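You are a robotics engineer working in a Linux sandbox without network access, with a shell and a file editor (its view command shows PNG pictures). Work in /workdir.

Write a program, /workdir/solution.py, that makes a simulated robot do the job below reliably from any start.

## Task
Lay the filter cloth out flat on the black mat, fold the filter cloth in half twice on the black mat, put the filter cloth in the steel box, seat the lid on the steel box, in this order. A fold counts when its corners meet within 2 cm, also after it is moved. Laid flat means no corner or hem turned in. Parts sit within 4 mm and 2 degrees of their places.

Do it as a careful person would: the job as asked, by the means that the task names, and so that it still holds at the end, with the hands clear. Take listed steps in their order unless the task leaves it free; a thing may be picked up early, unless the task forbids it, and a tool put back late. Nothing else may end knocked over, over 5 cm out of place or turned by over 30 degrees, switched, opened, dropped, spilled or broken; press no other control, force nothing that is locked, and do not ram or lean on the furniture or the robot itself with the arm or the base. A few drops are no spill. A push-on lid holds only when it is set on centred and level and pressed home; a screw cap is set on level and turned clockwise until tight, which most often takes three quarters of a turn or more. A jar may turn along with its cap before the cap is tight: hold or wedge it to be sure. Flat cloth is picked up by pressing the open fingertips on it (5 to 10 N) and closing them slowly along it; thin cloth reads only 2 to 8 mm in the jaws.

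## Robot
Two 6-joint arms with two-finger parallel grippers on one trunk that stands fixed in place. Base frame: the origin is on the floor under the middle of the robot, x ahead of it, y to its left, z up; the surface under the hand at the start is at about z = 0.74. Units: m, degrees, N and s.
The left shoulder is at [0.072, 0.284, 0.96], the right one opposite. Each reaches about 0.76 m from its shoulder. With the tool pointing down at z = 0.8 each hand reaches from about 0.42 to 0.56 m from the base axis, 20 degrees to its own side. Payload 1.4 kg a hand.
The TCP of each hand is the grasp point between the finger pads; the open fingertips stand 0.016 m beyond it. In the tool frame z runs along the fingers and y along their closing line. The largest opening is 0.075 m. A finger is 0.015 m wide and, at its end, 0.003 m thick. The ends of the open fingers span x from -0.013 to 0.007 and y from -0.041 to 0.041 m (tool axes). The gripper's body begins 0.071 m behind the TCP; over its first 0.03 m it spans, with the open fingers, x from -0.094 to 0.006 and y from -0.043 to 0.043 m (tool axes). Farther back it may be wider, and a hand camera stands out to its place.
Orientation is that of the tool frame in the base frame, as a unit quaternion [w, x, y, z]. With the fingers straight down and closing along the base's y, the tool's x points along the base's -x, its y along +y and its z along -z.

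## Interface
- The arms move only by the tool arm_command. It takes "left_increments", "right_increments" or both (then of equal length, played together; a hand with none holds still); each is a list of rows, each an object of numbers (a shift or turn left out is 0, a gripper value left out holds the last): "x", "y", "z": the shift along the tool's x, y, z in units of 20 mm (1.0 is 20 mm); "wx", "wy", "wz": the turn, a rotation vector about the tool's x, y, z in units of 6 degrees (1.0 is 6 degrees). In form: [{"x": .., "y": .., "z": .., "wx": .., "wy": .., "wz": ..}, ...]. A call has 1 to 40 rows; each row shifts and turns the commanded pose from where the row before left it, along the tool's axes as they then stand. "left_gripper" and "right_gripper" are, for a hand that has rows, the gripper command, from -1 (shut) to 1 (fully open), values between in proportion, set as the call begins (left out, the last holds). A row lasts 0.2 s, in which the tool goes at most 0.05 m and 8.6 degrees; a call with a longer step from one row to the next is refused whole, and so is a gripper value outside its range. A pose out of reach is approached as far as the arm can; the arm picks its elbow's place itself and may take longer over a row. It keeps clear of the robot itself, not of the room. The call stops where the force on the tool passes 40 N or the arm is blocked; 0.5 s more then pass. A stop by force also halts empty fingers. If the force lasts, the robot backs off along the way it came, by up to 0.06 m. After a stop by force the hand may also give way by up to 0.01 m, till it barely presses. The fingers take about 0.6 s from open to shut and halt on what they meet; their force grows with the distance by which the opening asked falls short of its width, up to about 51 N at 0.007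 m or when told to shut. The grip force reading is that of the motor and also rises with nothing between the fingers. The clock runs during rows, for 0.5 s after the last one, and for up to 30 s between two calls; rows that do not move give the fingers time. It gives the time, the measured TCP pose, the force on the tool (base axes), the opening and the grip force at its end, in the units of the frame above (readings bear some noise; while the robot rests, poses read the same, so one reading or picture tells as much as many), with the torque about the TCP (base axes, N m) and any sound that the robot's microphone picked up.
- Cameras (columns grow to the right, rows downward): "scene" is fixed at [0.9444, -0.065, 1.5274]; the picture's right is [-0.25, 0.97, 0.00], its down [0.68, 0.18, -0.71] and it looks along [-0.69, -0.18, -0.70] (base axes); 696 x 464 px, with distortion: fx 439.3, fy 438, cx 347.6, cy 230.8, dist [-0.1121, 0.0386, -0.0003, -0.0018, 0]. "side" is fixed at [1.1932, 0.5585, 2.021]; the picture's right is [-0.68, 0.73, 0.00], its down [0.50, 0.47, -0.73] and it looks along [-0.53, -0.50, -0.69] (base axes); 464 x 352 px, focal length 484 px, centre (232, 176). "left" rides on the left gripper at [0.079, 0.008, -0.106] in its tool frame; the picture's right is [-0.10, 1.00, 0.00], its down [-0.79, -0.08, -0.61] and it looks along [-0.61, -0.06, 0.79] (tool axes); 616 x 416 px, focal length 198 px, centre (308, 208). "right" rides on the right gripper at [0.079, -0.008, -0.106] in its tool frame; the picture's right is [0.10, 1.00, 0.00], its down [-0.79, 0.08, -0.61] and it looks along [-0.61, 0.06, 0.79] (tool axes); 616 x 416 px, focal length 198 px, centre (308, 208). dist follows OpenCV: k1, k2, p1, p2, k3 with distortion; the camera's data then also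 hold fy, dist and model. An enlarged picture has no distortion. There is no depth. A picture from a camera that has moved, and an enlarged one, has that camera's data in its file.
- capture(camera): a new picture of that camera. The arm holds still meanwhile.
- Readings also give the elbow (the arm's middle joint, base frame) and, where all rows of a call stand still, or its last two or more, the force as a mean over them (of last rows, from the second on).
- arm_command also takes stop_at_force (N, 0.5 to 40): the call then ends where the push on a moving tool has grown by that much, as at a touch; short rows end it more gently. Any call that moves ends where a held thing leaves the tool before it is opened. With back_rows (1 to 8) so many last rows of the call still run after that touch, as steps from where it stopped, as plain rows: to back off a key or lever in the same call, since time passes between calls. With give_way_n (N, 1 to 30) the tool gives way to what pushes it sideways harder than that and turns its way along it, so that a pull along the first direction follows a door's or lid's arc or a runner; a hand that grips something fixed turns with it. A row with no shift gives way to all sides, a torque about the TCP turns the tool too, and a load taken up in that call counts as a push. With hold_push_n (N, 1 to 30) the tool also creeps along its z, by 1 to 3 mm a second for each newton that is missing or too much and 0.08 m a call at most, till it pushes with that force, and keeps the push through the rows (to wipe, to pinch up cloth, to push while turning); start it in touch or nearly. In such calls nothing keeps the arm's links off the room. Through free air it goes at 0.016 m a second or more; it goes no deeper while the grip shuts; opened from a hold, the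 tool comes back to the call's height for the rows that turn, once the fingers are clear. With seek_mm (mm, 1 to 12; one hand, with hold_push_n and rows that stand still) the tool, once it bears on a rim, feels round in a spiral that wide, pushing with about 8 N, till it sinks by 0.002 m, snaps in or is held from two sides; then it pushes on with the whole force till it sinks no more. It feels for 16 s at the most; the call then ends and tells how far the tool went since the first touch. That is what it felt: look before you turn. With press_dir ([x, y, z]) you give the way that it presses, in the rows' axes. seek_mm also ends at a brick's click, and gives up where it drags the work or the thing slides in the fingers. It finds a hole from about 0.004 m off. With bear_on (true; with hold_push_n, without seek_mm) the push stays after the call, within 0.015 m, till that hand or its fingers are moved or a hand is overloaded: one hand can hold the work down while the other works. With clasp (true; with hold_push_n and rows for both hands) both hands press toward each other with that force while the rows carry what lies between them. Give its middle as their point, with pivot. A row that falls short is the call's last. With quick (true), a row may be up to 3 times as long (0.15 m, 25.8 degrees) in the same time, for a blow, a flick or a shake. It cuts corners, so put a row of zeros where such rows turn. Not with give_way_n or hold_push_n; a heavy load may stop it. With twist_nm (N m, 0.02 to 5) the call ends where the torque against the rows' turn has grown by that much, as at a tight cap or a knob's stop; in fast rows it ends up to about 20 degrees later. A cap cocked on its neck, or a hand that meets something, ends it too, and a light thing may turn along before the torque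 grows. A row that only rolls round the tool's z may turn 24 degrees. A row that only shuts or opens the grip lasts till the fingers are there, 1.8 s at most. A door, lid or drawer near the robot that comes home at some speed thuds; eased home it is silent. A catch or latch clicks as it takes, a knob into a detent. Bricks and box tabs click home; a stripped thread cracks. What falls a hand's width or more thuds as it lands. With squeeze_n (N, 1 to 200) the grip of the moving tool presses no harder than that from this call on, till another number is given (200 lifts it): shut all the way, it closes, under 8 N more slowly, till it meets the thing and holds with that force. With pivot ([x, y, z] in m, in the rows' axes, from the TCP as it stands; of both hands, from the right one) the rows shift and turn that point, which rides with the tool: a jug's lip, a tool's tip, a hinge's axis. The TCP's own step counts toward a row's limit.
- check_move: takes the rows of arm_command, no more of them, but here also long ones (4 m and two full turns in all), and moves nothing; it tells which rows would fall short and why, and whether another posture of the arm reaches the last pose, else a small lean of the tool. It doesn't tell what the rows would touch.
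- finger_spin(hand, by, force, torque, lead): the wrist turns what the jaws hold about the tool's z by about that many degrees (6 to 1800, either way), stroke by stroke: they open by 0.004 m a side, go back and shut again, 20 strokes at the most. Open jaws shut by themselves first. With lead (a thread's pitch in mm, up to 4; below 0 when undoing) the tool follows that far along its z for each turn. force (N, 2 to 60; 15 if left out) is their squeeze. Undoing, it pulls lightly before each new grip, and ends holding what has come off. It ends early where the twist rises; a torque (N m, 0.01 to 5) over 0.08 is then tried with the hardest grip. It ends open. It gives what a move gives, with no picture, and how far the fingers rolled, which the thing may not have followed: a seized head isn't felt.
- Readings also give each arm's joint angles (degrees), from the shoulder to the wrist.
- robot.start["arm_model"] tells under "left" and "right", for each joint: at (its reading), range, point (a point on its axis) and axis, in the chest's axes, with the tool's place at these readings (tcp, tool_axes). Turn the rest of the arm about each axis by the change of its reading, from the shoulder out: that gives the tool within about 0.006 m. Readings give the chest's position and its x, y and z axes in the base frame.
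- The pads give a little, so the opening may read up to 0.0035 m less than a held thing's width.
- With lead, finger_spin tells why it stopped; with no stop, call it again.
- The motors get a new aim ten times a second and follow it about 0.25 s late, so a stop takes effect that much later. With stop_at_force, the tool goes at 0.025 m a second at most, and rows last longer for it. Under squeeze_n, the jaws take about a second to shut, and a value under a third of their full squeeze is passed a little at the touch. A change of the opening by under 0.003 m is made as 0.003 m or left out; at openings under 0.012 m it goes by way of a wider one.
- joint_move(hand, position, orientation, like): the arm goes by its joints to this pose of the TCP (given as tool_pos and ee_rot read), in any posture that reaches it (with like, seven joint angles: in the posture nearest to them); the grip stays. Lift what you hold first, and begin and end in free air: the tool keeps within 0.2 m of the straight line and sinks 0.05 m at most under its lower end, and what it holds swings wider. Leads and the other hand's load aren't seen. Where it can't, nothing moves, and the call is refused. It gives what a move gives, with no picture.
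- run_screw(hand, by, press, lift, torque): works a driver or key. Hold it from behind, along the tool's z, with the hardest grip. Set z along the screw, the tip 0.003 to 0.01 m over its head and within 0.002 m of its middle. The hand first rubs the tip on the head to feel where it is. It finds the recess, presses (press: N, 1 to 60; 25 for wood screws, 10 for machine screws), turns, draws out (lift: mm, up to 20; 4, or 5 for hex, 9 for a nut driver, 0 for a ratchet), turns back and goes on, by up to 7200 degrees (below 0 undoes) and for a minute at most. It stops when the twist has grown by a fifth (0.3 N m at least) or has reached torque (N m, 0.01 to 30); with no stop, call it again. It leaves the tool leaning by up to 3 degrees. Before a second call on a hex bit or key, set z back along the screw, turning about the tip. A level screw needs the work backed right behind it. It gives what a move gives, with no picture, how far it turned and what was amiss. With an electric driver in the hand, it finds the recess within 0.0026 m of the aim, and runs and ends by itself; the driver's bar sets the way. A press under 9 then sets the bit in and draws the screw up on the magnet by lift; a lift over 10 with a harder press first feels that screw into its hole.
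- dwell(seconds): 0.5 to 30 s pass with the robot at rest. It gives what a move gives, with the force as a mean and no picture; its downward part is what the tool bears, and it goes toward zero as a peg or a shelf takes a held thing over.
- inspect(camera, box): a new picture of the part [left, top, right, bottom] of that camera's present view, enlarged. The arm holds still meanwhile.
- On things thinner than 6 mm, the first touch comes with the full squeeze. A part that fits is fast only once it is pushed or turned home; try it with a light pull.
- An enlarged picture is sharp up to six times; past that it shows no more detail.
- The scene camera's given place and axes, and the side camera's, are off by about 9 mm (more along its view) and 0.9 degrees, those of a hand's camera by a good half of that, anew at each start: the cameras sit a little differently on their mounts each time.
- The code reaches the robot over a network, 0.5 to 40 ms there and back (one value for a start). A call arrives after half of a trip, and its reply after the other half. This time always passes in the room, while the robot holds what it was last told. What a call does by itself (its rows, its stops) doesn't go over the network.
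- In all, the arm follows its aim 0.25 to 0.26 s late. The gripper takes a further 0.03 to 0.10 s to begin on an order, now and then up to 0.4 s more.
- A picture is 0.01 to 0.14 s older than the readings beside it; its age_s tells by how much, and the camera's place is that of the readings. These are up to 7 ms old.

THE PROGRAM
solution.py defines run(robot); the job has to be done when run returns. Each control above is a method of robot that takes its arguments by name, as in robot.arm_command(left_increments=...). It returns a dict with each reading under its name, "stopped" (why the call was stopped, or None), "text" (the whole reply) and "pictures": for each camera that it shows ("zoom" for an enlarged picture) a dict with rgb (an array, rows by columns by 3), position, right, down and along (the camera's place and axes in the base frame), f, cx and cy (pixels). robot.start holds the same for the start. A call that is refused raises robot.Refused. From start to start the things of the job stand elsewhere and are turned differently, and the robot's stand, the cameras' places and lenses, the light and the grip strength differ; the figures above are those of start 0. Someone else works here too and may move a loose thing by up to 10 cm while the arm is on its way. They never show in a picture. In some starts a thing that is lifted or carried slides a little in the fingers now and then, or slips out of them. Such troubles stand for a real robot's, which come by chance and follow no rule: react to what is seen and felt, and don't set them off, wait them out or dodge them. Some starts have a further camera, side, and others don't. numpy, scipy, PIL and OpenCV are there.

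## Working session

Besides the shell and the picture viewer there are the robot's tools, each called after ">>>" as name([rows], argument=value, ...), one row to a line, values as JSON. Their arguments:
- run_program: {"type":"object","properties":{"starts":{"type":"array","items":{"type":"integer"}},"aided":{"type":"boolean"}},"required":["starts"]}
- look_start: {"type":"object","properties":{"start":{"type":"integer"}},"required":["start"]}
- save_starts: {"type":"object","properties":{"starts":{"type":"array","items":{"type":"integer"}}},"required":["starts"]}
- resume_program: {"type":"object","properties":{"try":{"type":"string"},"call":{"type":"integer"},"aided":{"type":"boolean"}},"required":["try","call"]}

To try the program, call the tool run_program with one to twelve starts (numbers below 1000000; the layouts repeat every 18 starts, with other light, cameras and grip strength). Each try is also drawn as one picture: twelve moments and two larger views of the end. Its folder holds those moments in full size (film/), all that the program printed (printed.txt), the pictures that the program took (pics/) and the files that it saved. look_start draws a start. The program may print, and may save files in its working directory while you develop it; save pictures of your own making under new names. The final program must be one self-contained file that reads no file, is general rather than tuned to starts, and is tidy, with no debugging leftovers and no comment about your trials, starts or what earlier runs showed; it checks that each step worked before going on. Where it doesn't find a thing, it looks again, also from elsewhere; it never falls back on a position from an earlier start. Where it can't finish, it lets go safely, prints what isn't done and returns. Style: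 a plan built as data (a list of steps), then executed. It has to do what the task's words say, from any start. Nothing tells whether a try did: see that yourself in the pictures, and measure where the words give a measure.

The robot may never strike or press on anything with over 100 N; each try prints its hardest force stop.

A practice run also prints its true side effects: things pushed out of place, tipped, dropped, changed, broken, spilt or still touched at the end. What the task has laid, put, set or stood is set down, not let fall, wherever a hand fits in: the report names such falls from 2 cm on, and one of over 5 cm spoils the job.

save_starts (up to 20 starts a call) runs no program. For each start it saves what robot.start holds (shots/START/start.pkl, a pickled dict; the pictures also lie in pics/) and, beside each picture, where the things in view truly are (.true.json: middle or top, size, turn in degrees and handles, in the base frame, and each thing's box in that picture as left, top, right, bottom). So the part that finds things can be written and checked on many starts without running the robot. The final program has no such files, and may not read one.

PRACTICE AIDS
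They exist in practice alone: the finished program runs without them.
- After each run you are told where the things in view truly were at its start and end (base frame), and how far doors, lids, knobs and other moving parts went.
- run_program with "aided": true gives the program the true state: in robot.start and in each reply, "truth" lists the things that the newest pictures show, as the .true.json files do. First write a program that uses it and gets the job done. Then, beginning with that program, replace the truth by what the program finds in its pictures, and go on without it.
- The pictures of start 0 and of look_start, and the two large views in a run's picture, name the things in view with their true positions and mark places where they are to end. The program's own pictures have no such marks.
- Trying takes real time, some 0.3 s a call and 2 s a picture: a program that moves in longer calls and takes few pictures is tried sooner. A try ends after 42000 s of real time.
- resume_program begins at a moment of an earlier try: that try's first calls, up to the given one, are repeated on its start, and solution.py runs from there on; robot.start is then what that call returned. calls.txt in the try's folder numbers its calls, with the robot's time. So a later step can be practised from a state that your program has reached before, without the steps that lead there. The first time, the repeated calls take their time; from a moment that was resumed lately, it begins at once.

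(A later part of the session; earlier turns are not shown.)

```bash
cd /workdir && cat src/a_geometry.py src/b_pictures.py src/c_survey.py
```

```text
"""Spread a filter cloth on the mat, fold it twice, box it and seat the lid.

Lengths are in metres and angles in radians. Places are held in the mat frame:
the origin is on the floor under the mat's middle, x points to the wall, y to the left.
"""
import re
from itertools import permutations

import cv2
import numpy as np
from scipy.interpolate import interp1d
from scipy.ndimage import gaussian_filter1d, map_coordinates, minimum_filter1d
from scipy.optimize import least_squares
from scipy.spatial.transform import Rotation

rad = np.radians
norm = np.linalg.norm

MAT_Z = 0.742
MAT_HALF = np.array([0.215, 0.200])
TABLE_SIDES = np.array([0.364, 0.455, 0.245, 0.465])
SIDE_NORMALS = np.array([[1., 0, 0], [0, 1, 0], [-1, 0, 0], [0, -1, 0]])
UP = np.array([0., 0, 1])


class Failed(Exception):
    """A step cannot be finished."""


# ---------------------------------------------------------------- geometry

def turn(vector):
    return cv2.Rodrigues(np.asarray(vector, float))[0]


def turn_vector(matrix):
    return Rotation.from_matrix(matrix).as_rotvec()


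def about_z(angle):
    return turn([0, 0, angle])


def unit(vector):
    vector = np.asarray(vector, float)
    return vector / np.maximum(norm(vector, axis=-1, keepdims=True), 1e-12)


def heading(vector):
    return np.arctan2(vector[1], vector[0])


def direction(angle):
    return np.array([np.cos(angle), np.sin(angle)])


def left_of(vector):
    return np.stack([-vector[..., 1], vector[..., 0]], -1)


def wrap(angle, period=2 * np.pi):
    return (angle + period / 2) % period - period / 2


def at(xy, height=0.0):
    """The point at this height over the mat's surface."""
    return np.array([xy[0], xy[1], MAT_Z + height])


# ---------------------------------------------------------------- arm kinematics

SHOULDER_OFFSET, UPPER_ARM, FOREARM, FOREARM_BEND, WRIST_LINK = 0.02, 0.264, 0.25224, rad(13.76), 0.074
WRIST_TO_TCP = np.array([0.044, 0, 0.1663])
TCP_TO_TIP = np.array([-0.001, 0, 0.0185])
FINGERS_DOWN = np.diag([-1., 1, -1])
JOINT_LOW = rad([-140, -80, 26, -84, -80, -113])
JOINT_HIGH = rad([140, 112, 168, 84, 80, 113])
STICTION = rad([0.4, 1.3, 1.15, 1.25, 0.85, 0.85])


def chain(q):
    """Elbow, wrist pitch joint, wrist centre, TCP and tool axes, from the arm's foot."""
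    swing = about_z(q[0])
    elbow = np.array([SHOULDER_OFFSET + UPPER_ARM * np.sin(q[1]), 0, UPPER_ARM * np.cos(q[1])])
    slope = q[1] + q[2] - FOREARM_BEND
    joint = elbow + FOREARM * np.array([np.sin(slope), 0, np.cos(slope)])
    pitch = swing @ turn([0, q[1] + q[2] + q[3] - np.pi, 0])
    axes = pitch @ turn([q[4], 0, 0]) @ about_z(q[5]) @ FINGERS_DOWN
    wrist = swing @ joint - WRIST_LINK * pitch[:, 2]
    return swing @ elbow, swing @ joint, wrist, wrist + axes @ WRIST_TO_TCP, axes


def solve_chain(tcp, axes):
    """Joint angles for a TCP pose; the elbow angle goes negative where it is too far."""
    wrist = tcp - axes @ WRIST_TO_TCP
    swing = heading(wrist)
    local = about_z(-swing) @ axes @ FINGERS_DOWN
    pitch = np.arctan2(local[0, 2], local[2, 2])
    side = -np.arcsin(np.clip(local[1, 2], -1, 1))
    roll = np.arctan2(local[1, 0], local[1, 1])
    out = np.hypot(*wrist[:2]) + WRIST_LINK * np.sin(pitch) - SHOULDER_OFFSET
    high = wrist[2] + WRIST_LINK * np.cos(pitch)
    cosine = (out ** 2 + high ** 2 - UPPER_ARM ** 2 - FOREARM ** 2) / (2 * UPPER_ARM * FOREARM)
    bend = np.arccos(np.clip(cosine, -1, 1))
    lift = np.arctan2(out, high) - np.arctan2(FOREARM * np.sin(bend), UPPER_ARM + FOREARM * np.cos(bend))
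    elbow = bend + FOREARM_BEND - max(cosine - 1, 0)
    return np.array([swing, lift, elbow, pitch + np.pi - lift - elbow, side, roll])


def joint_room(q):
    """The smallest distance of any joint from the end of its working range."""
    return min((q - JOINT_LOW).min(), (JOINT_HIGH - q).min())


# ---------------------------------------------------------------- pictures

WOOD_TINT = np.array([0.225, 0.33])
CLOTH_TINT = np.array([0.06, 0.18])
GRIPPER_TINT = np.array([0.035, 0.035])
GRIPPER_OUTLINE = np.array([[-0.36, -0.22], [-0.86, 0.40], [-0.62, 0.85], [-0.45, 1.1], [0.45, 1.1],
                            [0.62, 0.85], [0.86, 0.40], [0.36, -0.22]])


class View:
    """One picture with its lens and its camera's pose in the mat frame."""

    def __init__(self, camera, data):
        self.camera, self.rgb = camera, data['rgb']
        self.focal = np.array([data['f'], data.get('fy', data['f'])])
        self.centre = np.array([data['cx'], data['cy']])
        self.lens = np.array(data.get('dist', np.zeros(5)), float)
        self.read_place = np.array(data['position'], float)
        self.read_axes = Rotation.from_matrix(np.column_stack([data['right'], data['down'], data['along']])).as_matrix()
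        self.place, self.axes = self.read_place, self.read_axes
        self.white = np.zeros(2)
        self.q, self.hidden = None, np.zeros(self.rgb.shape[:2], bool)
        self.logs = np.log(cv2.GaussianBlur(self.rgb.astype(np.float32), (0, 0), 0.8) + 4)

    def project(self, points, pose=None):
        place, axes = pose or (self.place, self.axes)
        local = (np.asarray(points, float) - place) @ axes
        flat = local[..., :2] / np.maximum(local[..., 2:], 1e-3)
        if self.lens.any():
            k1, k2, p1, p2, k3 = self.lens
            x, y = flat[..., 0], flat[..., 1]
            r2 = np.minimum(x * x + y * y, 2.0)
            gain = 1 + k1 * r2 + k2 * r2 ** 2 + k3 * r2 ** 3
            flat = np.stack([x * gain + 2 * p1 * x * y + p2 * (r2 + 2 * x * x),
                             y * gain + p1 * (r2 + 2 * y * y) + 2 * p2 * x * y], -1)
        return flat * self.focal + self.centre

    def rays(self, pixels):
        pixels = np.asarray(pixels, float)
        flat = (pixels - self.centre) / self.focal
        if self.lens.any():
            flat = cv2.undistortPoints(flat.reshape(-1, 1, 2), np.eye(3), self.lens).reshape(flat.shape)
        return unit(np.concatenate([flat, np.ones_like(flat[..., :1])], -1) @ self.axes.T)

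    def on_plane(self, pixels, z=MAT_Z):
        rays = self.rays(pixels)
        return self.place + rays * (z - self.place[2]) / np.minimum(rays[..., 2:], -1e-3)

    def inside(self, pixels, margin=1):
        height, width = self.rgb.shape[:2]
        return ((pixels > margin) & (pixels < np.array([width, height]) - margin)).all(-1)

    def sample(self, image, pixels):
        return map_coordinates(image, [pixels[..., 1] - 0.5, pixels[..., 0] - 0.5], order=1, mode='nearest')

    def tint(self):
        """Log colour ratios red/green and green/blue, free of the camera's colour cast."""
        return self.logs[..., :2] - self.logs[..., 1:] - self.white.astype(np.float32)

    def wood(self):
        tint = self.tint()
        return (tint[..., 0] > 0.145) & (tint[..., 1] > 0.22) & (tint[..., 0] < 0.36) & (tint[..., 1] < 0.5)

    def grey(self):
        return (np.abs(self.tint() - 0.015) < 0.085).all(-1)

    def clear_of_gripper(self):
        """False where a hand camera may see its own gripper."""
        mask = np.ones(self.rgb.shape[:2], np.uint8)
        if self.q is not None:
            cv2.fillPoly(mask, [np.int32(GRIPPER_OUTLINE * self.focal + self.centre)], 0)
        return mask > 0


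class Grid:
    """A raster on a level plane; rows run along x and columns along y."""

    def __init__(self, low, high, step):
        self.low, self.step = np.array(low, float), step
        self.xy = np.stack(np.meshgrid(*[np.arange(a, b, step) for a, b in zip(low, high)], indexing='ij'), -1)

    def cell(self, xy):
        return (np.asarray(xy)[..., :2] - self.low) / self.step

    def place(self, cell):
        return self.low + np.asarray(cell) * self.step

    def draw(self, view, image, z=MAT_Z, outside=0.0):
        """The image as it would look from straight above, were all of it at height z."""
        points = np.concatenate([self.xy, np.full_like(self.xy[..., :1], z)], -1)
        pixels = (view.project(points) - 0.5).astype(np.float32)
        return cv2.remap(image.astype(np.float32), pixels[..., 0], pixels[..., 1], cv2.INTER_LINEAR,
                         borderValue=(outside,) * 3)

    def read(self, image, xy):
        cell = self.cell(xy)
        return map_coordinates(image.astype(np.float32), [cell[..., 0], cell[..., 1]], order=1, mode='nearest')


def find_mat(view):
    """The mat's middle and turn in the base frame, and the camera's colour cast."""
    grid = Grid((-0.5, -1.2), (1.4, 1.0), 0.01)
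    tints = grid.draw(view, view.tint(), outside=-9)[45:135, 50:180].reshape(-1, 2)
    counts, a, b = np.histogram2d(*tints.T, bins=30, range=[[0.05, 0.45], [0.15, 0.55]])
    i, j = np.unravel_index(cv2.GaussianBlur(counts, (0, 0), 1).argmax(), counts.shape)
    view.white = view.white + np.array([a[i:i + 2].mean(), b[j:j + 2].mean()]) - WOOD_TINT
    wood = view.wood()
    dark = view.grey() & (view.logs[..., 1] < np.median(view.logs[..., 1][wood]) - 0.4)
    wood, dark = grid.draw(view, wood), grid.draw(view, dark)
    best = (-np.inf,)
    for angle in rad(np.arange(-80, 81, 2.5)):
        xy = Grid((-0.62, -0.62), (0.625, 0.625), 0.01).xy @ about_z(angle)[:2, :2]
        beyond = (xy @ SIDE_NORMALS[:, :2].T - TABLE_SIDES).max(-1)
        mat = (np.abs(xy) < MAT_HALF).all(-1)
        wood_shape = ((beyond < 0) & ~mat) * 1.0 - 2.0 * mat - 1.0 * ((beyond > 0.02) & (beyond < 0.08))
        score = (cv2.matchTemplate(wood, np.float32(wood_shape), cv2.TM_CCORR)
                 + cv2.matchTemplate(dark, np.float32(mat), cv2.TM_CCORR))
        cell = np.unravel_index(score.argmax(), score.shape)
        if score[cell] > best[0]:
            best = (score[cell], grid.place(np.array(cell) + 62), angle)
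    if best[0] < 2000:
        return None
    return best[1], best[2]


def measure_white(view):
    """Set the view's colour cast from what it shows of the mat and the table; False if too little."""
    xy = Grid((-0.24, -0.45), (0.35, 0.45), 0.01).xy.reshape(-1, 2)
    pixels = view.project(np.c_[xy, np.full(len(xy), MAT_Z)])
    seen = view.inside(pixels)
    xy, (columns, rows) = xy[seen], pixels[seen].astype(int).T
    tint, clear = view.tint()[rows, columns], view.clear_of_gripper()[rows, columns]
    on_mat = (np.abs(xy) < MAT_HALF - 0.02).all(1) & view.grey()[rows, columns] & clear
    on_wood = (np.abs(xy) > MAT_HALF + 0.02).any(1) & view.wood()[rows, columns]
    casts = np.vstack([tint[on_mat], tint[on_wood] - WOOD_TINT])
    if len(casts) < 150:
        return False
    view.white = view.white + np.median(casts, 0)
    return True


def find_sides(view, reach, table):
    """Points on the sides of the mat (0-3) and the table (4-7), each with its pixel and normal."""
    redness = np.exp(view.logs[..., 0] - view.white[0]) - np.exp(view.logs[..., 2] + view.white[1])
    wood, grey = view.wood().astype(np.float32), view.grey().astype(np.float32)
    clear = view.clear_of_gripper().astype(np.float32)
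    steps = np.arange(-reach - 4, reach + 4.1, 0.5)
    found = []
    for side in range(8):
        sides, z = (np.tile(MAT_HALF, 2), MAT_Z) if side < 4 else (table, MAT_Z - 0.002)
        outward, along = SIDE_NORMALS[side % 4], SIDE_NORMALS[(side + 1) % 4]
        if side >= 4 and view.place @ outward > sides[side % 4] - 0.01:
            continue
        spots = np.linspace(0.015 - sides[(side + 3) % 4], sides[(side + 1) % 4] - 0.015, 32)
        points = outward * sides[side % 4] + spots[:, None] * along + z * UP
        pixels = view.project(points)
        normals = left_of(unit(view.project(points + 1e-3 * along) - pixels))
        to_wood = view.project(points + 1e-3 * outward * (1 if side < 4 else -1)) - pixels
        normals *= np.sign((to_wood * normals).sum(1))[:, None]
        lines = pixels[:, None] + steps[:, None] * normals[:, None]
        value, is_wood, is_grey, usable = (view.sample(image, lines) for image in (redness, wood, grey, clear))
        usable = usable * view.inside(lines)
        fit = is_wood[:, 14:] * is_grey[:, :-14] * usable[:, 14:] * usable[:, :-14]
        rise = (value[:, 8:-6] - value[:, 6:-8]) * (fit > 0.7) / (1 + (steps[7:-7] / reach) ** 2)
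        for i in np.flatnonzero((rise.max(1) > 2) & ((points - view.place) @ view.axes[:, 2] > 0.05)):
            k = rise[i].argmax() + 7
            ramp = value[i, k - 5:k + 6]
            if ramp[-1] - ramp[0] > 15:
                offset = steps[k - 5] + 0.5 * (((ramp[-1] - ramp) / (ramp[-1] - ramp[0])).sum() - 0.5)
                found.append(np.r_[side, points[i], pixels[i] + offset * normals[i], normals[i]])
    return np.array(found).reshape(-1, 8)


# ---------------------------------------------------------------- self-calibration

FINGER_ENDS = np.array([[0.005, -0.039, 0.016], [0.005, 0.039, 0.016]])
HANDS = ('left', 'right')


def robust_fit(residuals, covariance, guess, noise):
    """Most likely parameters under a Gaussian prior round zero and heavy-tailed residuals."""
    prior, x = np.linalg.inv(covariance), guess.copy()
    start = residuals(x)
    slopes = np.array([(residuals(x + 1e-5 * e) - start) / 1e-5 for e in np.eye(len(x))]).T
    for _ in range(8):
        error = residuals(x)
        weight = 1 / (noise ** 2 + (1.4 * error) ** 2)
        information = prior + (slopes.T * weight) @ slopes
        x = x - np.linalg.solve(information, prior @ x + (slopes.T * weight) @ error)
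    return x, np.linalg.inv(information)


class Survey:
    """A Kalman estimate of how the stand, the cameras and the joints truly sit, learnt from pictures."""

    def __init__(self, start, mat_middle, mat_turn):
        stand = np.r_[-about_z(-mat_turn)[:2, :2] @ mat_middle, -mat_turn]
        camera = [0.007] * 3 + [rad(0.7)] * 3
        arm = [rad(1.5)] * 6 + [0.002] * 3 + [rad(0.8)] * 3 + [0.004] * 3 + [rad(0.5)] * 3
        parts = [('stand', stand, [0.03, 0.03, rad(3)]), ('table', TABLE_SIDES, [0.008] * 4),
                 ('scene', np.zeros(6), camera), ('side', np.zeros(6), camera),
                 ('left', np.zeros(18), arm), ('right', np.zeros(18), arm)]
        ends = np.cumsum([len(mean) for _, mean, _ in parts])
        self.part = {name: np.arange(end - len(mean), end) for (name, mean, _), end in zip(parts, ends)}
        self.x = np.concatenate([mean for _, mean, _ in parts])
        self.covariance = np.diag(np.concatenate([spread for _, _, spread in parts]) ** 2)
        self.foot, self.mount, self.white, self.fixed = {}, {}, {}, {}
        chest = np.array(start['chest position'])
        for name in HANDS:
            model, view = start['arm_model'][name], View(name, start['pictures'][name])
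            axes = Rotation.from_matrix(np.transpose(model['tool_axes'])).as_matrix()
            self.foot[name] = chest + np.r_[model['point'][0][:2], 0]
            self.mount[name] = (axes.T @ (view.read_place - chest - model['tcp']), axes.T @ view.read_axes)
            body = view.tint()[int(0.92 * len(view.rgb)):, int(view.centre[0]) - 25:int(view.centre[0]) + 25]
            self.white[name] = np.median(body.reshape(-1, 2), 0) - GRIPPER_TINT

    def stand(self, x=None):
        tx, ty, angle = (self.x if x is None else x)[self.part['stand']]
        return np.array([tx, ty, 0]), about_z(angle)

    def foot_pose(self, name, x=None):
        x = self.x if x is None else x
        shift, swing = self.stand(x)
        own = x[self.part[name]]
        return shift + swing @ (self.foot[name] + own[6:9]), swing @ turn(own[9:12])

    def tool_pose(self, name, q, x=None):
        x = self.x if x is None else x
        foot, lean = self.foot_pose(name, x)
        tcp, axes = chain(q + x[self.part[name]][:6])[3:]
        return foot + lean @ tcp, lean @ axes

    def joints_for(self, name, tcp, axes):
        foot, lean = self.foot_pose(name)
        return solve_chain(lean.T @ (tcp - foot), lean.T @ axes) - self.x[self.part[name]][:6]

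    def mount_pose(self, name, x=None):
        own = (self.x if x is None else x)[self.part[name]]
        return self.mount[name][0] + own[12:15], turn(own[15:18]) @ self.mount[name][1]

    def camera_pose(self, view, x):
        if view.q is None:
            shift, swing = self.stand(x)
            own = x[self.part[view.camera]]
            return shift + swing @ (view.read_place + own[:3]), swing @ turn(own[3:]) @ view.read_axes
        tcp, axes = self.tool_pose(view.camera, view.q, x)
        place, camera_axes = self.mount_pose(view.camera, x)
        return tcp + axes @ place, axes @ camera_axes

    def view(self, camera, data):
        view = View(camera, data)
        view.white = self.white.get(camera, np.zeros(2))
        if camera in HANDS:
            place, camera_axes = self.mount[camera]
            axes = view.read_axes @ camera_axes.T
            view.q = solve_chain(view.read_place - axes @ place - self.foot[camera], axes)
        view.place, view.axes = self.camera_pose(view, self.x)
        return view

    def slopes(self, function, names):
        """How a function of the estimate changes with the named parts of it."""
        slopes = np.zeros((len(function(self.x)), len(self.x)))
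        for i in np.concatenate([self.part[name] for name in names]):
            step = np.eye(len(self.x))[i] * 1e-5
            slopes[:, i] = (function(self.x + step) - function(self.x - step)) / 2e-5
        return slopes

    def absorb(self, slopes, before, change, after):
        """Take in that a linear function of the estimate, spread as before, proved to be change, spread as after."""
        gain = self.covariance @ slopes.T @ np.linalg.inv(before)
        self.x = self.x + gain @ change
        self.covariance = self.covariance - gain @ (before - after) @ gain.T

    def register(self, view):
        """Fit the view's pose to the sides of the mat and the table, and learn from it."""
        place, axes, table = view.place, view.axes, self.x[self.part['table']]

        def deviation(x):
            other_place, other_axes = self.camera_pose(view, x)
            return np.r_[other_place - place, turn_vector(other_axes @ axes.T), x[self.part['table']] - table]

        def pose(change):
            return place + change[:3], turn(change[3:6]) @ axes

        slopes = self.slopes(deviation, ('stand', 'table', view.camera))
        play = [0.0002] * 3 + [rad(0.01)] * 3 if view.q is None else [0.0012] * 3 + [rad(0.2)] * 3
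        before = slopes @ self.covariance @ slopes.T + np.diag(np.r_[play, [0.001] * 4] ** 2)
        spread = np.sqrt(before.diagonal())
        widest = np.clip(2.5 * view.focal[0] * (spread[:3].max() / (place[2] - MAT_Z) + spread[3:6].max()), 6, 26)
        change = np.zeros(10)
        for reach in (widest, widest / 2.5, 3):
            view.place, view.axes = pose(change)
            found = find_sides(view, round(reach), table + change[6:])
            if len(found) < 15:
                view.place, view.axes = place, axes
                return False
            side, found_at = found[:, 0].astype(int), change[6:].copy()

            def residuals(trial):
                moved = ((side >= 4) * (trial[6:] - found_at)[side % 4])[:, None] * SIDE_NORMALS[side % 4]
                return ((view.project(found[:, 1:4] + moved, pose(trial)) - found[:, 4:6]) * found[:, 6:]).sum(1)

            change, after = robust_fit(residuals, before, change, max(reach / 5, 0.8))
        if np.median(np.abs(residuals(change))) > 0.7 or change @ np.linalg.solve(before, change) > 45:
            view.place, view.axes = place, axes
            return False
        self.absorb(slopes, before, change, after)
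        view.place, view.axes = pose(change)
        return True

    def register_fingers(self, name, views):
        """Learn where a hand's camera sits from the open fingers, which stay dark in every view."""
        view = views[0]
        bright = np.max([v.logs[..., 1] for v in views], 0)

        def ends(x):
            return view.project(FINGER_ENDS, self.mount_pose(name, x)).ravel()

        seen = []
        for u, v in ends(self.x).reshape(2, 2).astype(int):
            patch = cv2.resize(np.exp(bright[v - 20:v + 40, u - 24:u + 24]), None, fx=4, fy=4,
                               interpolation=cv2.INTER_CUBIC)
            dark, light = np.percentile(patch[160:], 10), np.median(patch[:80])
            _, labels, stats, _ = cv2.connectedComponentsWithStats(np.uint8(patch < 0.55 * dark + 0.45 * light))
            if light < 1.6 * dark or len(stats) < 2:
                return False
            rows, columns = np.nonzero(labels == 1 + stats[1:, cv2.CC_STAT_AREA].argmax())
            if rows.min() == 0:
                return False
            seen += [u - 24 + (columns[rows < rows.min() + 6].mean() + 0.5) / 4, v - 20 + rows.min() / 4 - 0.5]
        slopes, noise = self.slopes(ends, (name,)), np.eye(4) * 0.8 ** 2
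        before = slopes @ self.covariance @ slopes.T
        share = before @ np.linalg.inv(before + noise)
        surprise = seen - ends(self.x)
        if surprise @ np.linalg.solve(before + noise, surprise) > 30:
            return False
        self.absorb(slopes, before, share @ surprise, before - share @ before)
        return True
```

```bash
cd /workdir && cat src/d_motion.py src/e_setup.py src/f_cloth_vision.py
```

```text
# ---------------------------------------------------------------- motion

JOINT_SIGNS = {'left': np.array([-1, 1, 1, 1, 1, 1]), 'right': np.array([1, 1, 1, 1, -1, -1])}
JOINT_STIFFNESS = np.array([80., 80, 80, 10, 10, 10])
JOINT_EASE = np.array([1, 1, 1, 0.5, 0.3, 0.3])
OPEN = 0.075
ROW_TIME = 0.2
GRIPPER_BALLS = np.array([[-0.044, 0, -0.12, 0.04], [-0.066, 0, -0.085, 0.045], [-0.022, 0, -0.085, 0.045],
                          [0.04, 0, -0.105, 0.014], [0.085, 0, -0.112, 0.021], [-0.02, 0, -0.045, 0.032],
                          [-0.008, 0, -0.015, 0.02], [-0.003, 0, 0.005, 0.012]])
PLATE = np.array([[-0.09, -0.432, 0.795], [0.161, 0.432, 0.858]])


def grip_axes(facing, tilt=0.0, tilt_heading=None):
    """Tool axes with the camera looking along facing, and the fingers tilted toward tilt_heading."""
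    toward = facing if tilt_heading is None else tilt_heading
    return turn(-tilt * np.r_[left_of(direction(toward)), 0]) @ about_z(facing) @ FINGERS_DOWN


def gap_between(balls, others):
    return (norm(balls[:, None, :3] - others[:, :3], axis=2) - balls[:, 3:] - others[:, 3]).min()


def tip_jacobian(q):
    def tip(angles):
        tcp, axes = chain(angles)[3:]
        return tcp + axes @ TCP_TO_TIP
    return np.array([(tip(q + 1e-4 * e) - tip(q)) / 1e-4 for e in np.eye(6)]).T


class Hand:
    """One arm, addressed by the true pose of the point between its fingertips."""

    def __init__(self, name, survey, start):
        self.name, self.survey = name, survey
        self.read(start)
        self.aim = self.q.copy()
        self.goal = self.q.copy()
        self.load = np.zeros(6)
        self.opening = OPEN

    def read(self, reply):
        angles = np.array(reply[self.name + '_joint angles'])[[0, 1, 3, 4, 5, 6]]
        self.q = rad(angles - [0, 0, 0, 0, 90, 0]) * JOINT_SIGNS[self.name]
        self.width = reply[self.name + '_grip_width']
        self.force = self.survey.stand()[1] @ reply[self.name + '_wrist_force']

    @property
    def foot(self):
        return self.survey.foot_pose(self.name)[0]

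    def pose(self, q=None):
        tcp, axes = self.survey.tool_pose(self.name, self.q if q is None else q)
        return tcp + axes @ TCP_TO_TIP, axes

    @property
    def tip(self):
        return self.pose()[0]

    def joints(self, tip, axes):
        return self.survey.joints_for(self.name, tip - axes @ TCP_TO_TIP, axes)

    def crowding(self, q):
        """How far each part of the hand intrudes on the room kept round the shoulders' plate and over the table."""
        balls = self.balls(q)[-10:]
        shift, swing = self.survey.stand()
        centres = (balls[:, :3] - shift) @ swing
        gaps = np.r_[norm(centres - np.clip(centres, *PLATE), axis=1) - balls[:, 3], (balls[:-3, 2] - balls[:-3, 3]) - MAT_Z]
        return np.maximum(0.015 - gaps, 0)

    def can_take(self, q):
        return joint_room(q) > rad(2) and not self.crowding(q).any()

    def reach(self, tip, axes, guess=None, hinge=None):
        """Joint angles that put the fingertips there, the axes turned as little as need be, and that about the hinge."""
        def misfit(q):
            place, actual = self.pose(q)
            error = turn_vector(actual @ axes.T)
            error = error if hinge is None else error - 0.7 * (error @ hinge) * hinge
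            return np.r_[(place - tip) / 0.0005, error / rad(10), self.crowding(q) / 0.001]

        low, high = JOINT_LOW + rad(2), JOINT_HIGH - rad(2)
        q = self.joints(tip, axes)
        guess = q if guess is None else guess
        if self.can_take(q) and abs(q[5] - guess[5]) < np.pi:
            return q
        return least_squares(misfit, np.clip(guess, low + 0.01, high - 0.01), bounds=(low, high), ftol=1e-3,
                             max_nfev=60).x

    def shifted(self, q, tip):
        """Joint angles near these that bring the fingertips to this place nearby."""
        for _ in range(3):
            slopes = self.survey.foot_pose(self.name)[1] @ tip_jacobian(q) * JOINT_EASE
            step = slopes.T @ np.linalg.solve(slopes @ slopes.T + 1e-4 * np.eye(3), tip - self.pose(q)[0])
            q = np.clip(q + JOINT_EASE * step, JOINT_LOW - rad(2), JOINT_HIGH + rad(2))
        return q

    def outward(self, xy):
        return heading(np.asarray(xy)[:2] - self.foot[:2])

    def balls(self, q=None):
        """Balls (x, y, z, radius) that cover the arm; the last eight are the hand."""
        q = (self.q if q is None else q) + self.survey.x[self.survey.part[self.name]][:6]
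        elbow, joint, wrist, tcp, axes = chain(q)
        motor = wrist + 0.055 * np.cross(about_z(q[0])[:, 1], unit(joint - wrist))
        centres = np.vstack([np.linspace(0 * elbow, elbow, 6), np.linspace(elbow, joint, 6), wrist, motor,
                             tcp + GRIPPER_BALLS[:, :3] @ axes.T])
        foot, lean = self.survey.foot_pose(self.name)
        return np.c_[foot + centres @ lean.T, np.r_[np.full(14, 0.042), GRIPPER_BALLS[:, 3]]]

    def bearing(self, force):
        """The joint offsets with which the fingertips exert this force."""
        return tip_jacobian(self.q).T @ (self.survey.stand()[1].T @ force) / JOINT_STIFFNESS

    def aims_along(self, path, load):
        """Joint aims that make the sticking joints follow the path."""
        lead = np.clip(self.aim - self.q - self.load, -1.5 * STICTION, 1.5 * STICTION)
        wanted, last, aims = lead.copy(), self.q, []
        for k, q in enumerate(path):
            step = q - last
            moves = np.abs(step) > rad(0.1)
            wanted = np.where(moves, np.sign(step) * STICTION, wanted)
            wanted = np.where(np.abs(load) > 0.5 * STICTION, np.sign(load) * STICTION, wanted)
            last = np.where(moves, q, last)
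            lead = lead + np.clip(wanted - lead, -rad(1.4), rad(1.4))
            share = min((k + 1) / max(len(path) - 1, 1), 1)
            aims.append(q + lead + self.load + share * (load - self.load))
        return aims


def row_between(before, after):
    """The row that leads from one set of joint angles to another."""
    (tcp, axes), (next_tcp, next_axes) = chain(before)[3:], chain(after)[3:]
    numbers = np.r_[axes.T @ (next_tcp - tcp) / 0.02, turn_vector(axes.T @ next_axes) / rad(6)]
    return dict(zip(('x', 'y', 'z', 'wx', 'wy', 'wz'), numbers.tolist()))


def row_length(before, after):
    """That row's share of the longest step allowed."""
    numbers = list(row_between(before, after).values())
    return max(norm(numbers[:3]) * 0.02 / 0.049, norm(numbers[3:]) * 6 / 8.4)


def short_steps(before, after):
    """The way between two sets of joint angles for each hand, cut into steps that a row can make."""
    parts = int(np.ceil(max(row_length(a, b) for a, b in zip(before, after))))
    if parts <= 1:
        return [after]
    stops = np.linspace(before, after, parts + 1)
    return [step for a, b in zip(stops, stops[1:]) for step in short_steps(a, b)]


def paced(path):
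    """The path (steps by hands by joints), slowed where it is fast and eased in and out."""
    lengths = np.array([max(max(row_length(a, b) for a, b in zip(before, after)), np.abs(after - before).max() / rad(13))
                        for before, after in zip(path, path[1:])])
    gone = np.cumsum(lengths) - lengths / 2
    allowed = np.minimum(np.sqrt(0.04 + np.minimum(0.5 * gone, 0.22 * (lengths.sum() - gone))), 0.86)
    times = np.r_[0, np.cumsum(np.maximum(lengths / allowed, 1))]
    return interp1d(times, path, axis=0)(np.linspace(0, times[-1], int(np.ceil(times[-1] - 0.01)) + 1))


class Rig:
    """Both arms and all cameras."""

    def __init__(self, robot, survey):
        self.robot, self.survey = robot, survey
        self.left, self.right = self.hands = [Hand(name, survey, robot.start) for name in HANDS]

    def other(self, hand):
        return self.right if hand is self.left else self.left

    def hidden(self, view):
        """Where the robot may stand between the camera and the table."""
        mask = np.uint8(~view.clear_of_gripper())
        shift, swing = self.survey.stand()
        plate = np.array([[x, y, z] for x in np.linspace(*PLATE[:, 0], 3) for y in np.linspace(*PLATE[:, 1], 9)
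                          for z in PLATE[:, 2]]) @ swing.T + shift
        plate = plate[(plate - view.place) @ view.axes[:, 2] > 0.05]
        if len(plate):
            cv2.fillConvexPoly(mask, cv2.convexHull(np.int32(view.project(plate))), 1)
        for hand in self.hands:
            for ball in hand.balls()[:0 if hand.name == view.camera else None]:
                depth = (ball[:3] - view.place) @ view.axes[:, 2]
                if depth > 0.1:
                    radius = (ball[3] + 0.022) * view.focal[0] * norm(ball[:3] - view.place) / depth ** 2
                    cv2.circle(mask, tuple(int(n) for n in view.project(ball[:3])), int(radius), 1, -1)
        return mask > 0

    def command(self, **arguments):
        reply = self.robot.arm_command(**arguments)
        for hand in self.hands:
            hand.read(reply)
            if reply['stopped'] and hand.name + '_increments' in arguments:
                hand.aim, hand.goal, hand.load = hand.q.copy(), hand.q.copy(), np.zeros(6)
        return reply

    def play(self, paths, openings=None, loads=None, **options):
        """Run joint paths of equal length; False if the robot stopped short of their end."""
        hands, aims = list(paths), []
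        path = paced(np.stack([[hand.q] + list(paths[hand]) for hand in hands], 1))
        for k, hand in enumerate(hands):
            load = (loads or {}).get(hand, np.zeros(6))
            aims.append(hand.aims_along(list(path[1:, k]) + [path[-1, k]], load))
            hand.goal, hand.load = path[-1, k], load
        steps = [np.array([hand.aim for hand in hands])]
        for step in np.stack(aims, 1):
            steps += short_steps(steps[-1], step)
        for first in range(0, len(steps) - 1, 40):
            arguments, chunk = dict(options), np.array(steps[first:first + 41])
            for hand, line in zip(hands, chunk.transpose(1, 0, 2)):
                arguments[hand.name + '_increments'] = [row_between(a, b) for a, b in zip(line, line[1:])]
                hand.aim = line[-1]
                if first == 0 and hand in (openings or {}):
                    hand.opening = openings[hand]
                    arguments[hand.name + '_gripper'] = float(2 * hand.opening / OPEN - 1)
            reply = self.command(**arguments)
            if reply['stopped']:
                return False
            short = re.search(r'out of reach.*?row (\d+)', reply['text'])
            if short and len(hands) == 2:
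                for hand, aim in zip(hands, chunk[int(short[1])]):
                    hand.aim, hand.goal = aim, hand.q.copy()
                return False
        return True

    def line(self, routes, speed=0.2, rows=1, **extras):
        """Lead the fingertips along straight lines through lists of joint angles, the hands in step."""
        paths = {hand: [] for hand in routes}
        stops = {hand: [(hand.pose(q)[0], q) for q in [hand.q] + route] for hand, route in routes.items()}
        for k in range(len(next(iter(routes.values())))):
            legs = {hand: stop[k] + stop[k + 1] for hand, stop in stops.items()}
            count = max(max(norm(end - tip) / (speed * ROW_TIME), np.abs(end_q - q).max() / rad(12))
                        for tip, q, end, end_q in legs.values())
            for share in np.linspace(0, 1, max(int(np.ceil(count)), rows) + 1)[1:]:
                for hand, (tip, q, end, end_q) in legs.items():
                    paths[hand].append(hand.shifted(q + share * (end_q - q), tip + share * (end - tip)))
        return self.play(paths, **extras)

    def swing(self, goals, **extras):
        """Go to these joint angles by the shortest way."""
        count = int(max(np.abs(q - hand.q).max() / rad(12) for hand, q in goals.items())) + 2
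        return self.play({hand: np.linspace(hand.q, q, count)[1:] for hand, q in goals.items()}, **extras)

    def settle(self, hands, within=0.003, tries=2):
        """Nudge the joints until the fingertips rest where they were last sent."""
        for _ in range(tries):
            astray = [hand for hand in hands if norm(hand.tip - hand.pose(hand.goal)[0]) > within]
            if astray:
                self.play({hand: [hand.goal] for hand in astray})

    def grip(self, openings, rows=2, **options):
        """Set the fingers' openings while the arms keep their aim."""
        arguments = dict(options)
        for hand, opening in openings.items():
            hand.opening = opening
            arguments[hand.name + '_increments'] = [{}] * rows
            arguments[hand.name + '_gripper'] = float(2 * opening / OPEN - 1)
        return self.command(**arguments)

    def rest(self, seconds):
        reply = self.robot.dwell(seconds=seconds)
        for hand in self.hands:
            hand.read(reply)

    def look(self, camera):
        """A new picture; that of a hand camera is fitted to the mat."""
        for pause in (0, 1.0):
            if pause:
                self.rest(pause)
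            view = self.survey.view(camera, self.robot.capture(camera=camera)['pictures'][camera])
            view.registered = camera not in HANDS or self.survey.register(view)
            if view.registered:
                break
        view.hidden = self.hidden(view)
        return view

    def zoom(self, view, points, margin=0.0):
        """An enlarged picture, from where the view was taken, of the part round these points."""
        spots = np.array([point + margin * np.array([x, y, 0]) for point in points for x in (-1, 1) for y in (-1, 1)])
        pixels, size = view.project(spots), np.array(view.rgb.shape[1::-1])
        span = size * np.clip((np.ptp(pixels, axis=0) / size).max(), 1 / 6, 1)
        corner = np.clip((pixels.min(0) + pixels.max(0) - span) / 2, 0, size - span)
        box = [int(n) for n in np.r_[corner, corner + span]]
        close = self.survey.view(view.camera, self.robot.inspect(camera=view.camera, box=box)['pictures']['zoom'])
        close.place, close.axes = view.place, view.axes
        close.hidden = self.hidden(close)
        return close

    def fixed_views(self, points, margin=0.0):
        """Enlarged pictures of these points from the cameras that stand in the room."""
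        return [self.zoom(self.survey.view(*start), points, margin) for start in self.survey.fixed.items()]


# ---------------------------------------------------------------- getting ready

def start_survey(robot):
    """Find the mat and fit the fixed cameras to it."""
    pictures = dict(robot.start['pictures'])
    fixed = [name for name in ('scene', 'side') if name in pictures]
    for camera in fixed * 3:
        view = View(camera, pictures[camera])
        mat = find_mat(view)
        if mat is not None:
            break
        pictures[camera] = robot.capture(camera=camera)['pictures'][camera]
    else:
        raise Failed('the mat is not in view')
    survey = Survey(robot.start, *mat)
    survey.white[camera] = view.white
    for camera in fixed:
        view = survey.view(camera, pictures[camera])
        measure_white(view)
        survey.register(view)
        measure_white(view)
        survey.white[camera] = view.white
        survey.fixed[camera] = pictures[camera]
    return survey


def survey_poses(hand):
    """Poses high over the table from which the hand's camera sees the sides of the mat."""
    middle = hand.outward((0, 0))
    inward = -1 if hand.name == 'left' else 1
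    poses = []
    for swing, reach, height, tilt, roll in ((-18, 0.33, 0.27, 8, 25), (-12, 0.42, 0.20, 12, -20),
                                             (-25, 0.47, 0.16, 20, 60), (-22, 0.40, 0.25, 42, 0)):
        way = middle + inward * rad(swing)
        poses.append(hand.reach(at(hand.foot[:2] + reach * direction(way), height),
                                grip_axes(way + inward * rad(roll), rad(tilt), way)))
    return poses


def learn_arms(rig):
    """Show each hand's camera the mat from several poses."""
    views = {hand: [] for hand in rig.hands}
    for poses in zip(*[survey_poses(hand) for hand in rig.hands]):
        rig.swing(dict(zip(rig.hands, poses)))
        for hand in rig.hands:
            view = rig.look(hand.name)
            if view.registered and measure_white(view):
                rig.survey.white[hand.name] = view.white
            views[hand].append(view)
    for hand in rig.hands:
        rig.survey.register_fingers(hand.name, views[hand])


# ---------------------------------------------------------------- seeing the cloth

TABLE_GRID = Grid((-0.30, -0.47), (0.37, 0.50), 0.001)


def disc(radius):
    return cv2.getStructuringElement(cv2.MORPH_ELLIPSE, (2 * radius + 1,) * 2)


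def largest_patch(mask):
    """The outline of the mask's largest patch as (row, column) cells, and the patch with its holes filled."""
    outlines = cv2.findContours(np.uint8(mask), cv2.RETR_EXTERNAL, cv2.CHAIN_APPROX_NONE)[0]
    filled = np.zeros(mask.shape, np.uint8)
    if not outlines:
        return np.zeros((0, 2)), filled > 0
    outline = max(outlines, key=cv2.contourArea)
    return outline[:, 0, ::-1], cv2.drawContours(filled, [outline], 0, 1, -1) > 0


def table_pixels(view):
    """Where the view shows the table top or what lies on it."""
    rows, columns = view.rgb.shape[:2]
    pixels = np.stack(np.meshgrid(np.arange(2, columns, 4), np.arange(2, rows, 4)), -1)
    xy = view.on_plane(pixels)[..., :2]
    on_table = (xy @ SIDE_NORMALS[:, :2].T < TABLE_SIDES + [-0.005, 0.03, 0.03, 0]).all(-1)
    return cv2.resize(np.uint8(on_table), (columns, rows), interpolation=cv2.INTER_NEAREST) > 0


def cloth_pixels(view):
    """Where the view shows the cloth: bright, and of a hue that no blend of wood and grey has."""
    logs = np.log(cv2.GaussianBlur(view.rgb.astype(np.float32), (0, 0), 2.0) + 4)
    tint = logs[..., :2] - logs[..., 1:] - view.white
    hue, light = tint[..., 1] - 1.47 * tint[..., 0], view.logs[..., 1]
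    usable = table_pixels(view) & (view.rgb[..., 2] < 246)
    plain = usable & (hue < 0.055)
    if plain.sum() > 2000:
        hue = hue - np.median(hue[plain])
    hued = usable & (hue > 0.045) & (tint[..., 1] > 0.08) & ((view.rgb[..., 0] < 248) | (tint[..., 1] < 0.25))
    sure = cv2.erode(np.uint8(hued), disc(4)) > 0
    if sure.sum() < 30:
        return np.zeros(light.shape, bool)
    level = np.percentile(light[sure], 60)
    dark = plain & (light < level - 0.5) & view.grey() & ~view.hidden
    floor = np.median(light[dark]) + 0.2 if dark.sum() > 2000 else level - 0.7
    core = cv2.morphologyEx(np.uint8(hued & (light > floor)), cv2.MORPH_OPEN, disc(2))
    rim = ((cv2.dilate(core, disc(3)) > 0) & (light > np.maximum(cv2.dilate(light, disc(3)) - 0.42, floor))
           & (view.tint()[..., 0] < 0.14) & (tint[..., 1] > 0.09))
    mask = np.uint8(rim | (cv2.erode(core, disc(3)) > 0))
    return cv2.medianBlur(cv2.morphologyEx(mask, cv2.MORPH_CLOSE, disc(2)), 3) > 0


class Outline:
    """The cloth's outline on the mat's plane, as points a millimetre apart, counter-clockwise."""

    def __init__(self, mask):
        cells, self.mask = largest_patch(mask)
        self.area = self.mask.sum() * TABLE_GRID.step ** 2
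        self.points = np.zeros((0, 2))
        if self.area > 5e-4:
            xy = gaussian_filter1d(TABLE_GRID.place(cells), 1.0, axis=0, mode='wrap')
            xy = xy if cv2.contourArea(np.float32(xy), True) > 0 else xy[::-1]
            along = np.r_[0, np.cumsum(norm(np.diff(xy, axis=0), axis=1))]
            self.points = np.stack([np.interp(np.arange(0, along[-1], 0.001), along, c) for c in xy.T], 1)
            self.middle = TABLE_GRID.place(np.argwhere(self.mask).mean(0))

    def corners(self, arm=22):
        """The pointed places of the outline."""
        count = len(self.points)
        if count < 4 * arm:
            return []
        ahead, behind = (unit(np.roll(self.points, -k, 0) - self.points) for k in (arm, -arm))
        angles = np.arctan2((left_of(ahead) * behind).sum(1), (ahead * behind).sum(1)) % (2 * np.pi)
        peaks = np.flatnonzero((angles == minimum_filter1d(angles, arm, mode='wrap')) & (angles < rad(135)))
        return [Corner(np.roll(self.points, -k, 0)) for k in peaks]

    def nearest(self, xy):
        return int(norm(self.points - xy, axis=1).argmin())

    def bulge(self, start, end):
        """How far the outline strays from the straight line between two of its places, the shorter way round."""
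        first, last = sorted((self.nearest(start), self.nearest(end)))
        arc = min(self.points[first:last + 1], np.vstack([self.points[last:], self.points[:first + 1]]), key=len)
        return np.abs((arc - start) @ left_of(unit(end - start))).max()

    def quad(self, ahead):
        """The corners near-left, far-left, far-right and near-right of a four-cornered outline, else None."""
        corners = self.corners()
        if len(corners) < 4:
            return None
        ways = [a * ahead + b * left_of(ahead) for a, b in ((-1, 1), (1, 1), (1, -1), (-1, -1))]
        quad = [max(corners, key=lambda corner: corner.xy @ way) for way in ways]
        return quad if len(set(quad)) == 4 else None


class Corner:
    """A pointed place of an outline that starts there: its apex, its sides and how square it is."""

    def __init__(self, points):
        self.sides, self.runs, anchors, wobble = [], [], [], 0
        for stretch in (points[1:], points[:0:-1]):
            near = stretch[4:32]
            anchor, way = near.mean(0), np.linalg.svd(near - near.mean(0))[2][0]
            way = way * np.sign(way @ (near[-1] - near[0]))
            wobble = max(wobble, np.abs((near - anchor) @ left_of(way)).max())
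            astray = np.abs((stretch - anchor) @ left_of(way)) > 0.003 + 0.12 * (stretch - anchor) @ way * (
                np.arange(len(stretch)) > 18)
            self.runs.append(0.001 * (4 + np.argmax(astray[4:])))
            self.sides.append(way)
            anchors.append(anchor)
        steps = np.linalg.lstsq(np.transpose([self.sides[0], -self.sides[1]]), anchors[1] - anchors[0], rcond=None)[0]
        crossing = anchors[0] + steps[0] * self.sides[0]
        self.blunt = norm(points - crossing, axis=1).min()
        self.xy = crossing if self.blunt < 0.004 else points[0]
        self.inward = unit(self.sides[0] + self.sides[1])
        self.angle = np.arccos(np.clip(self.sides[0] @ self.sides[1], -1, 1))
        self.doubt = (((self.angle - np.pi / 2) / rad(12)) ** 2 + (max(self.blunt - 0.001, 0) / 0.0015) ** 2
                      + (wobble / 0.0015) ** 2)


def cloth_outline(views):
    """The outline of what some view shows as cloth and no view shows as bare."""
    cloth, bare = False, False
    for view in views:
        shown = np.uint8(TABLE_GRID.draw(view, cloth_pixels(view), MAT_Z + 0.001) > 0.5)
        filled = largest_patch(cv2.morphologyEx(shown, cv2.MORPH_CLOSE, disc(9)))[1]
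        cloth, bare = cloth | filled, bare | (TABLE_GRID.draw(view, ~view.hidden, MAT_Z + 0.001) > 0.9) & ~filled
    return Outline(cv2.morphologyEx(np.uint8(cloth & ~bare), cv2.MORPH_OPEN, disc(1)))
```

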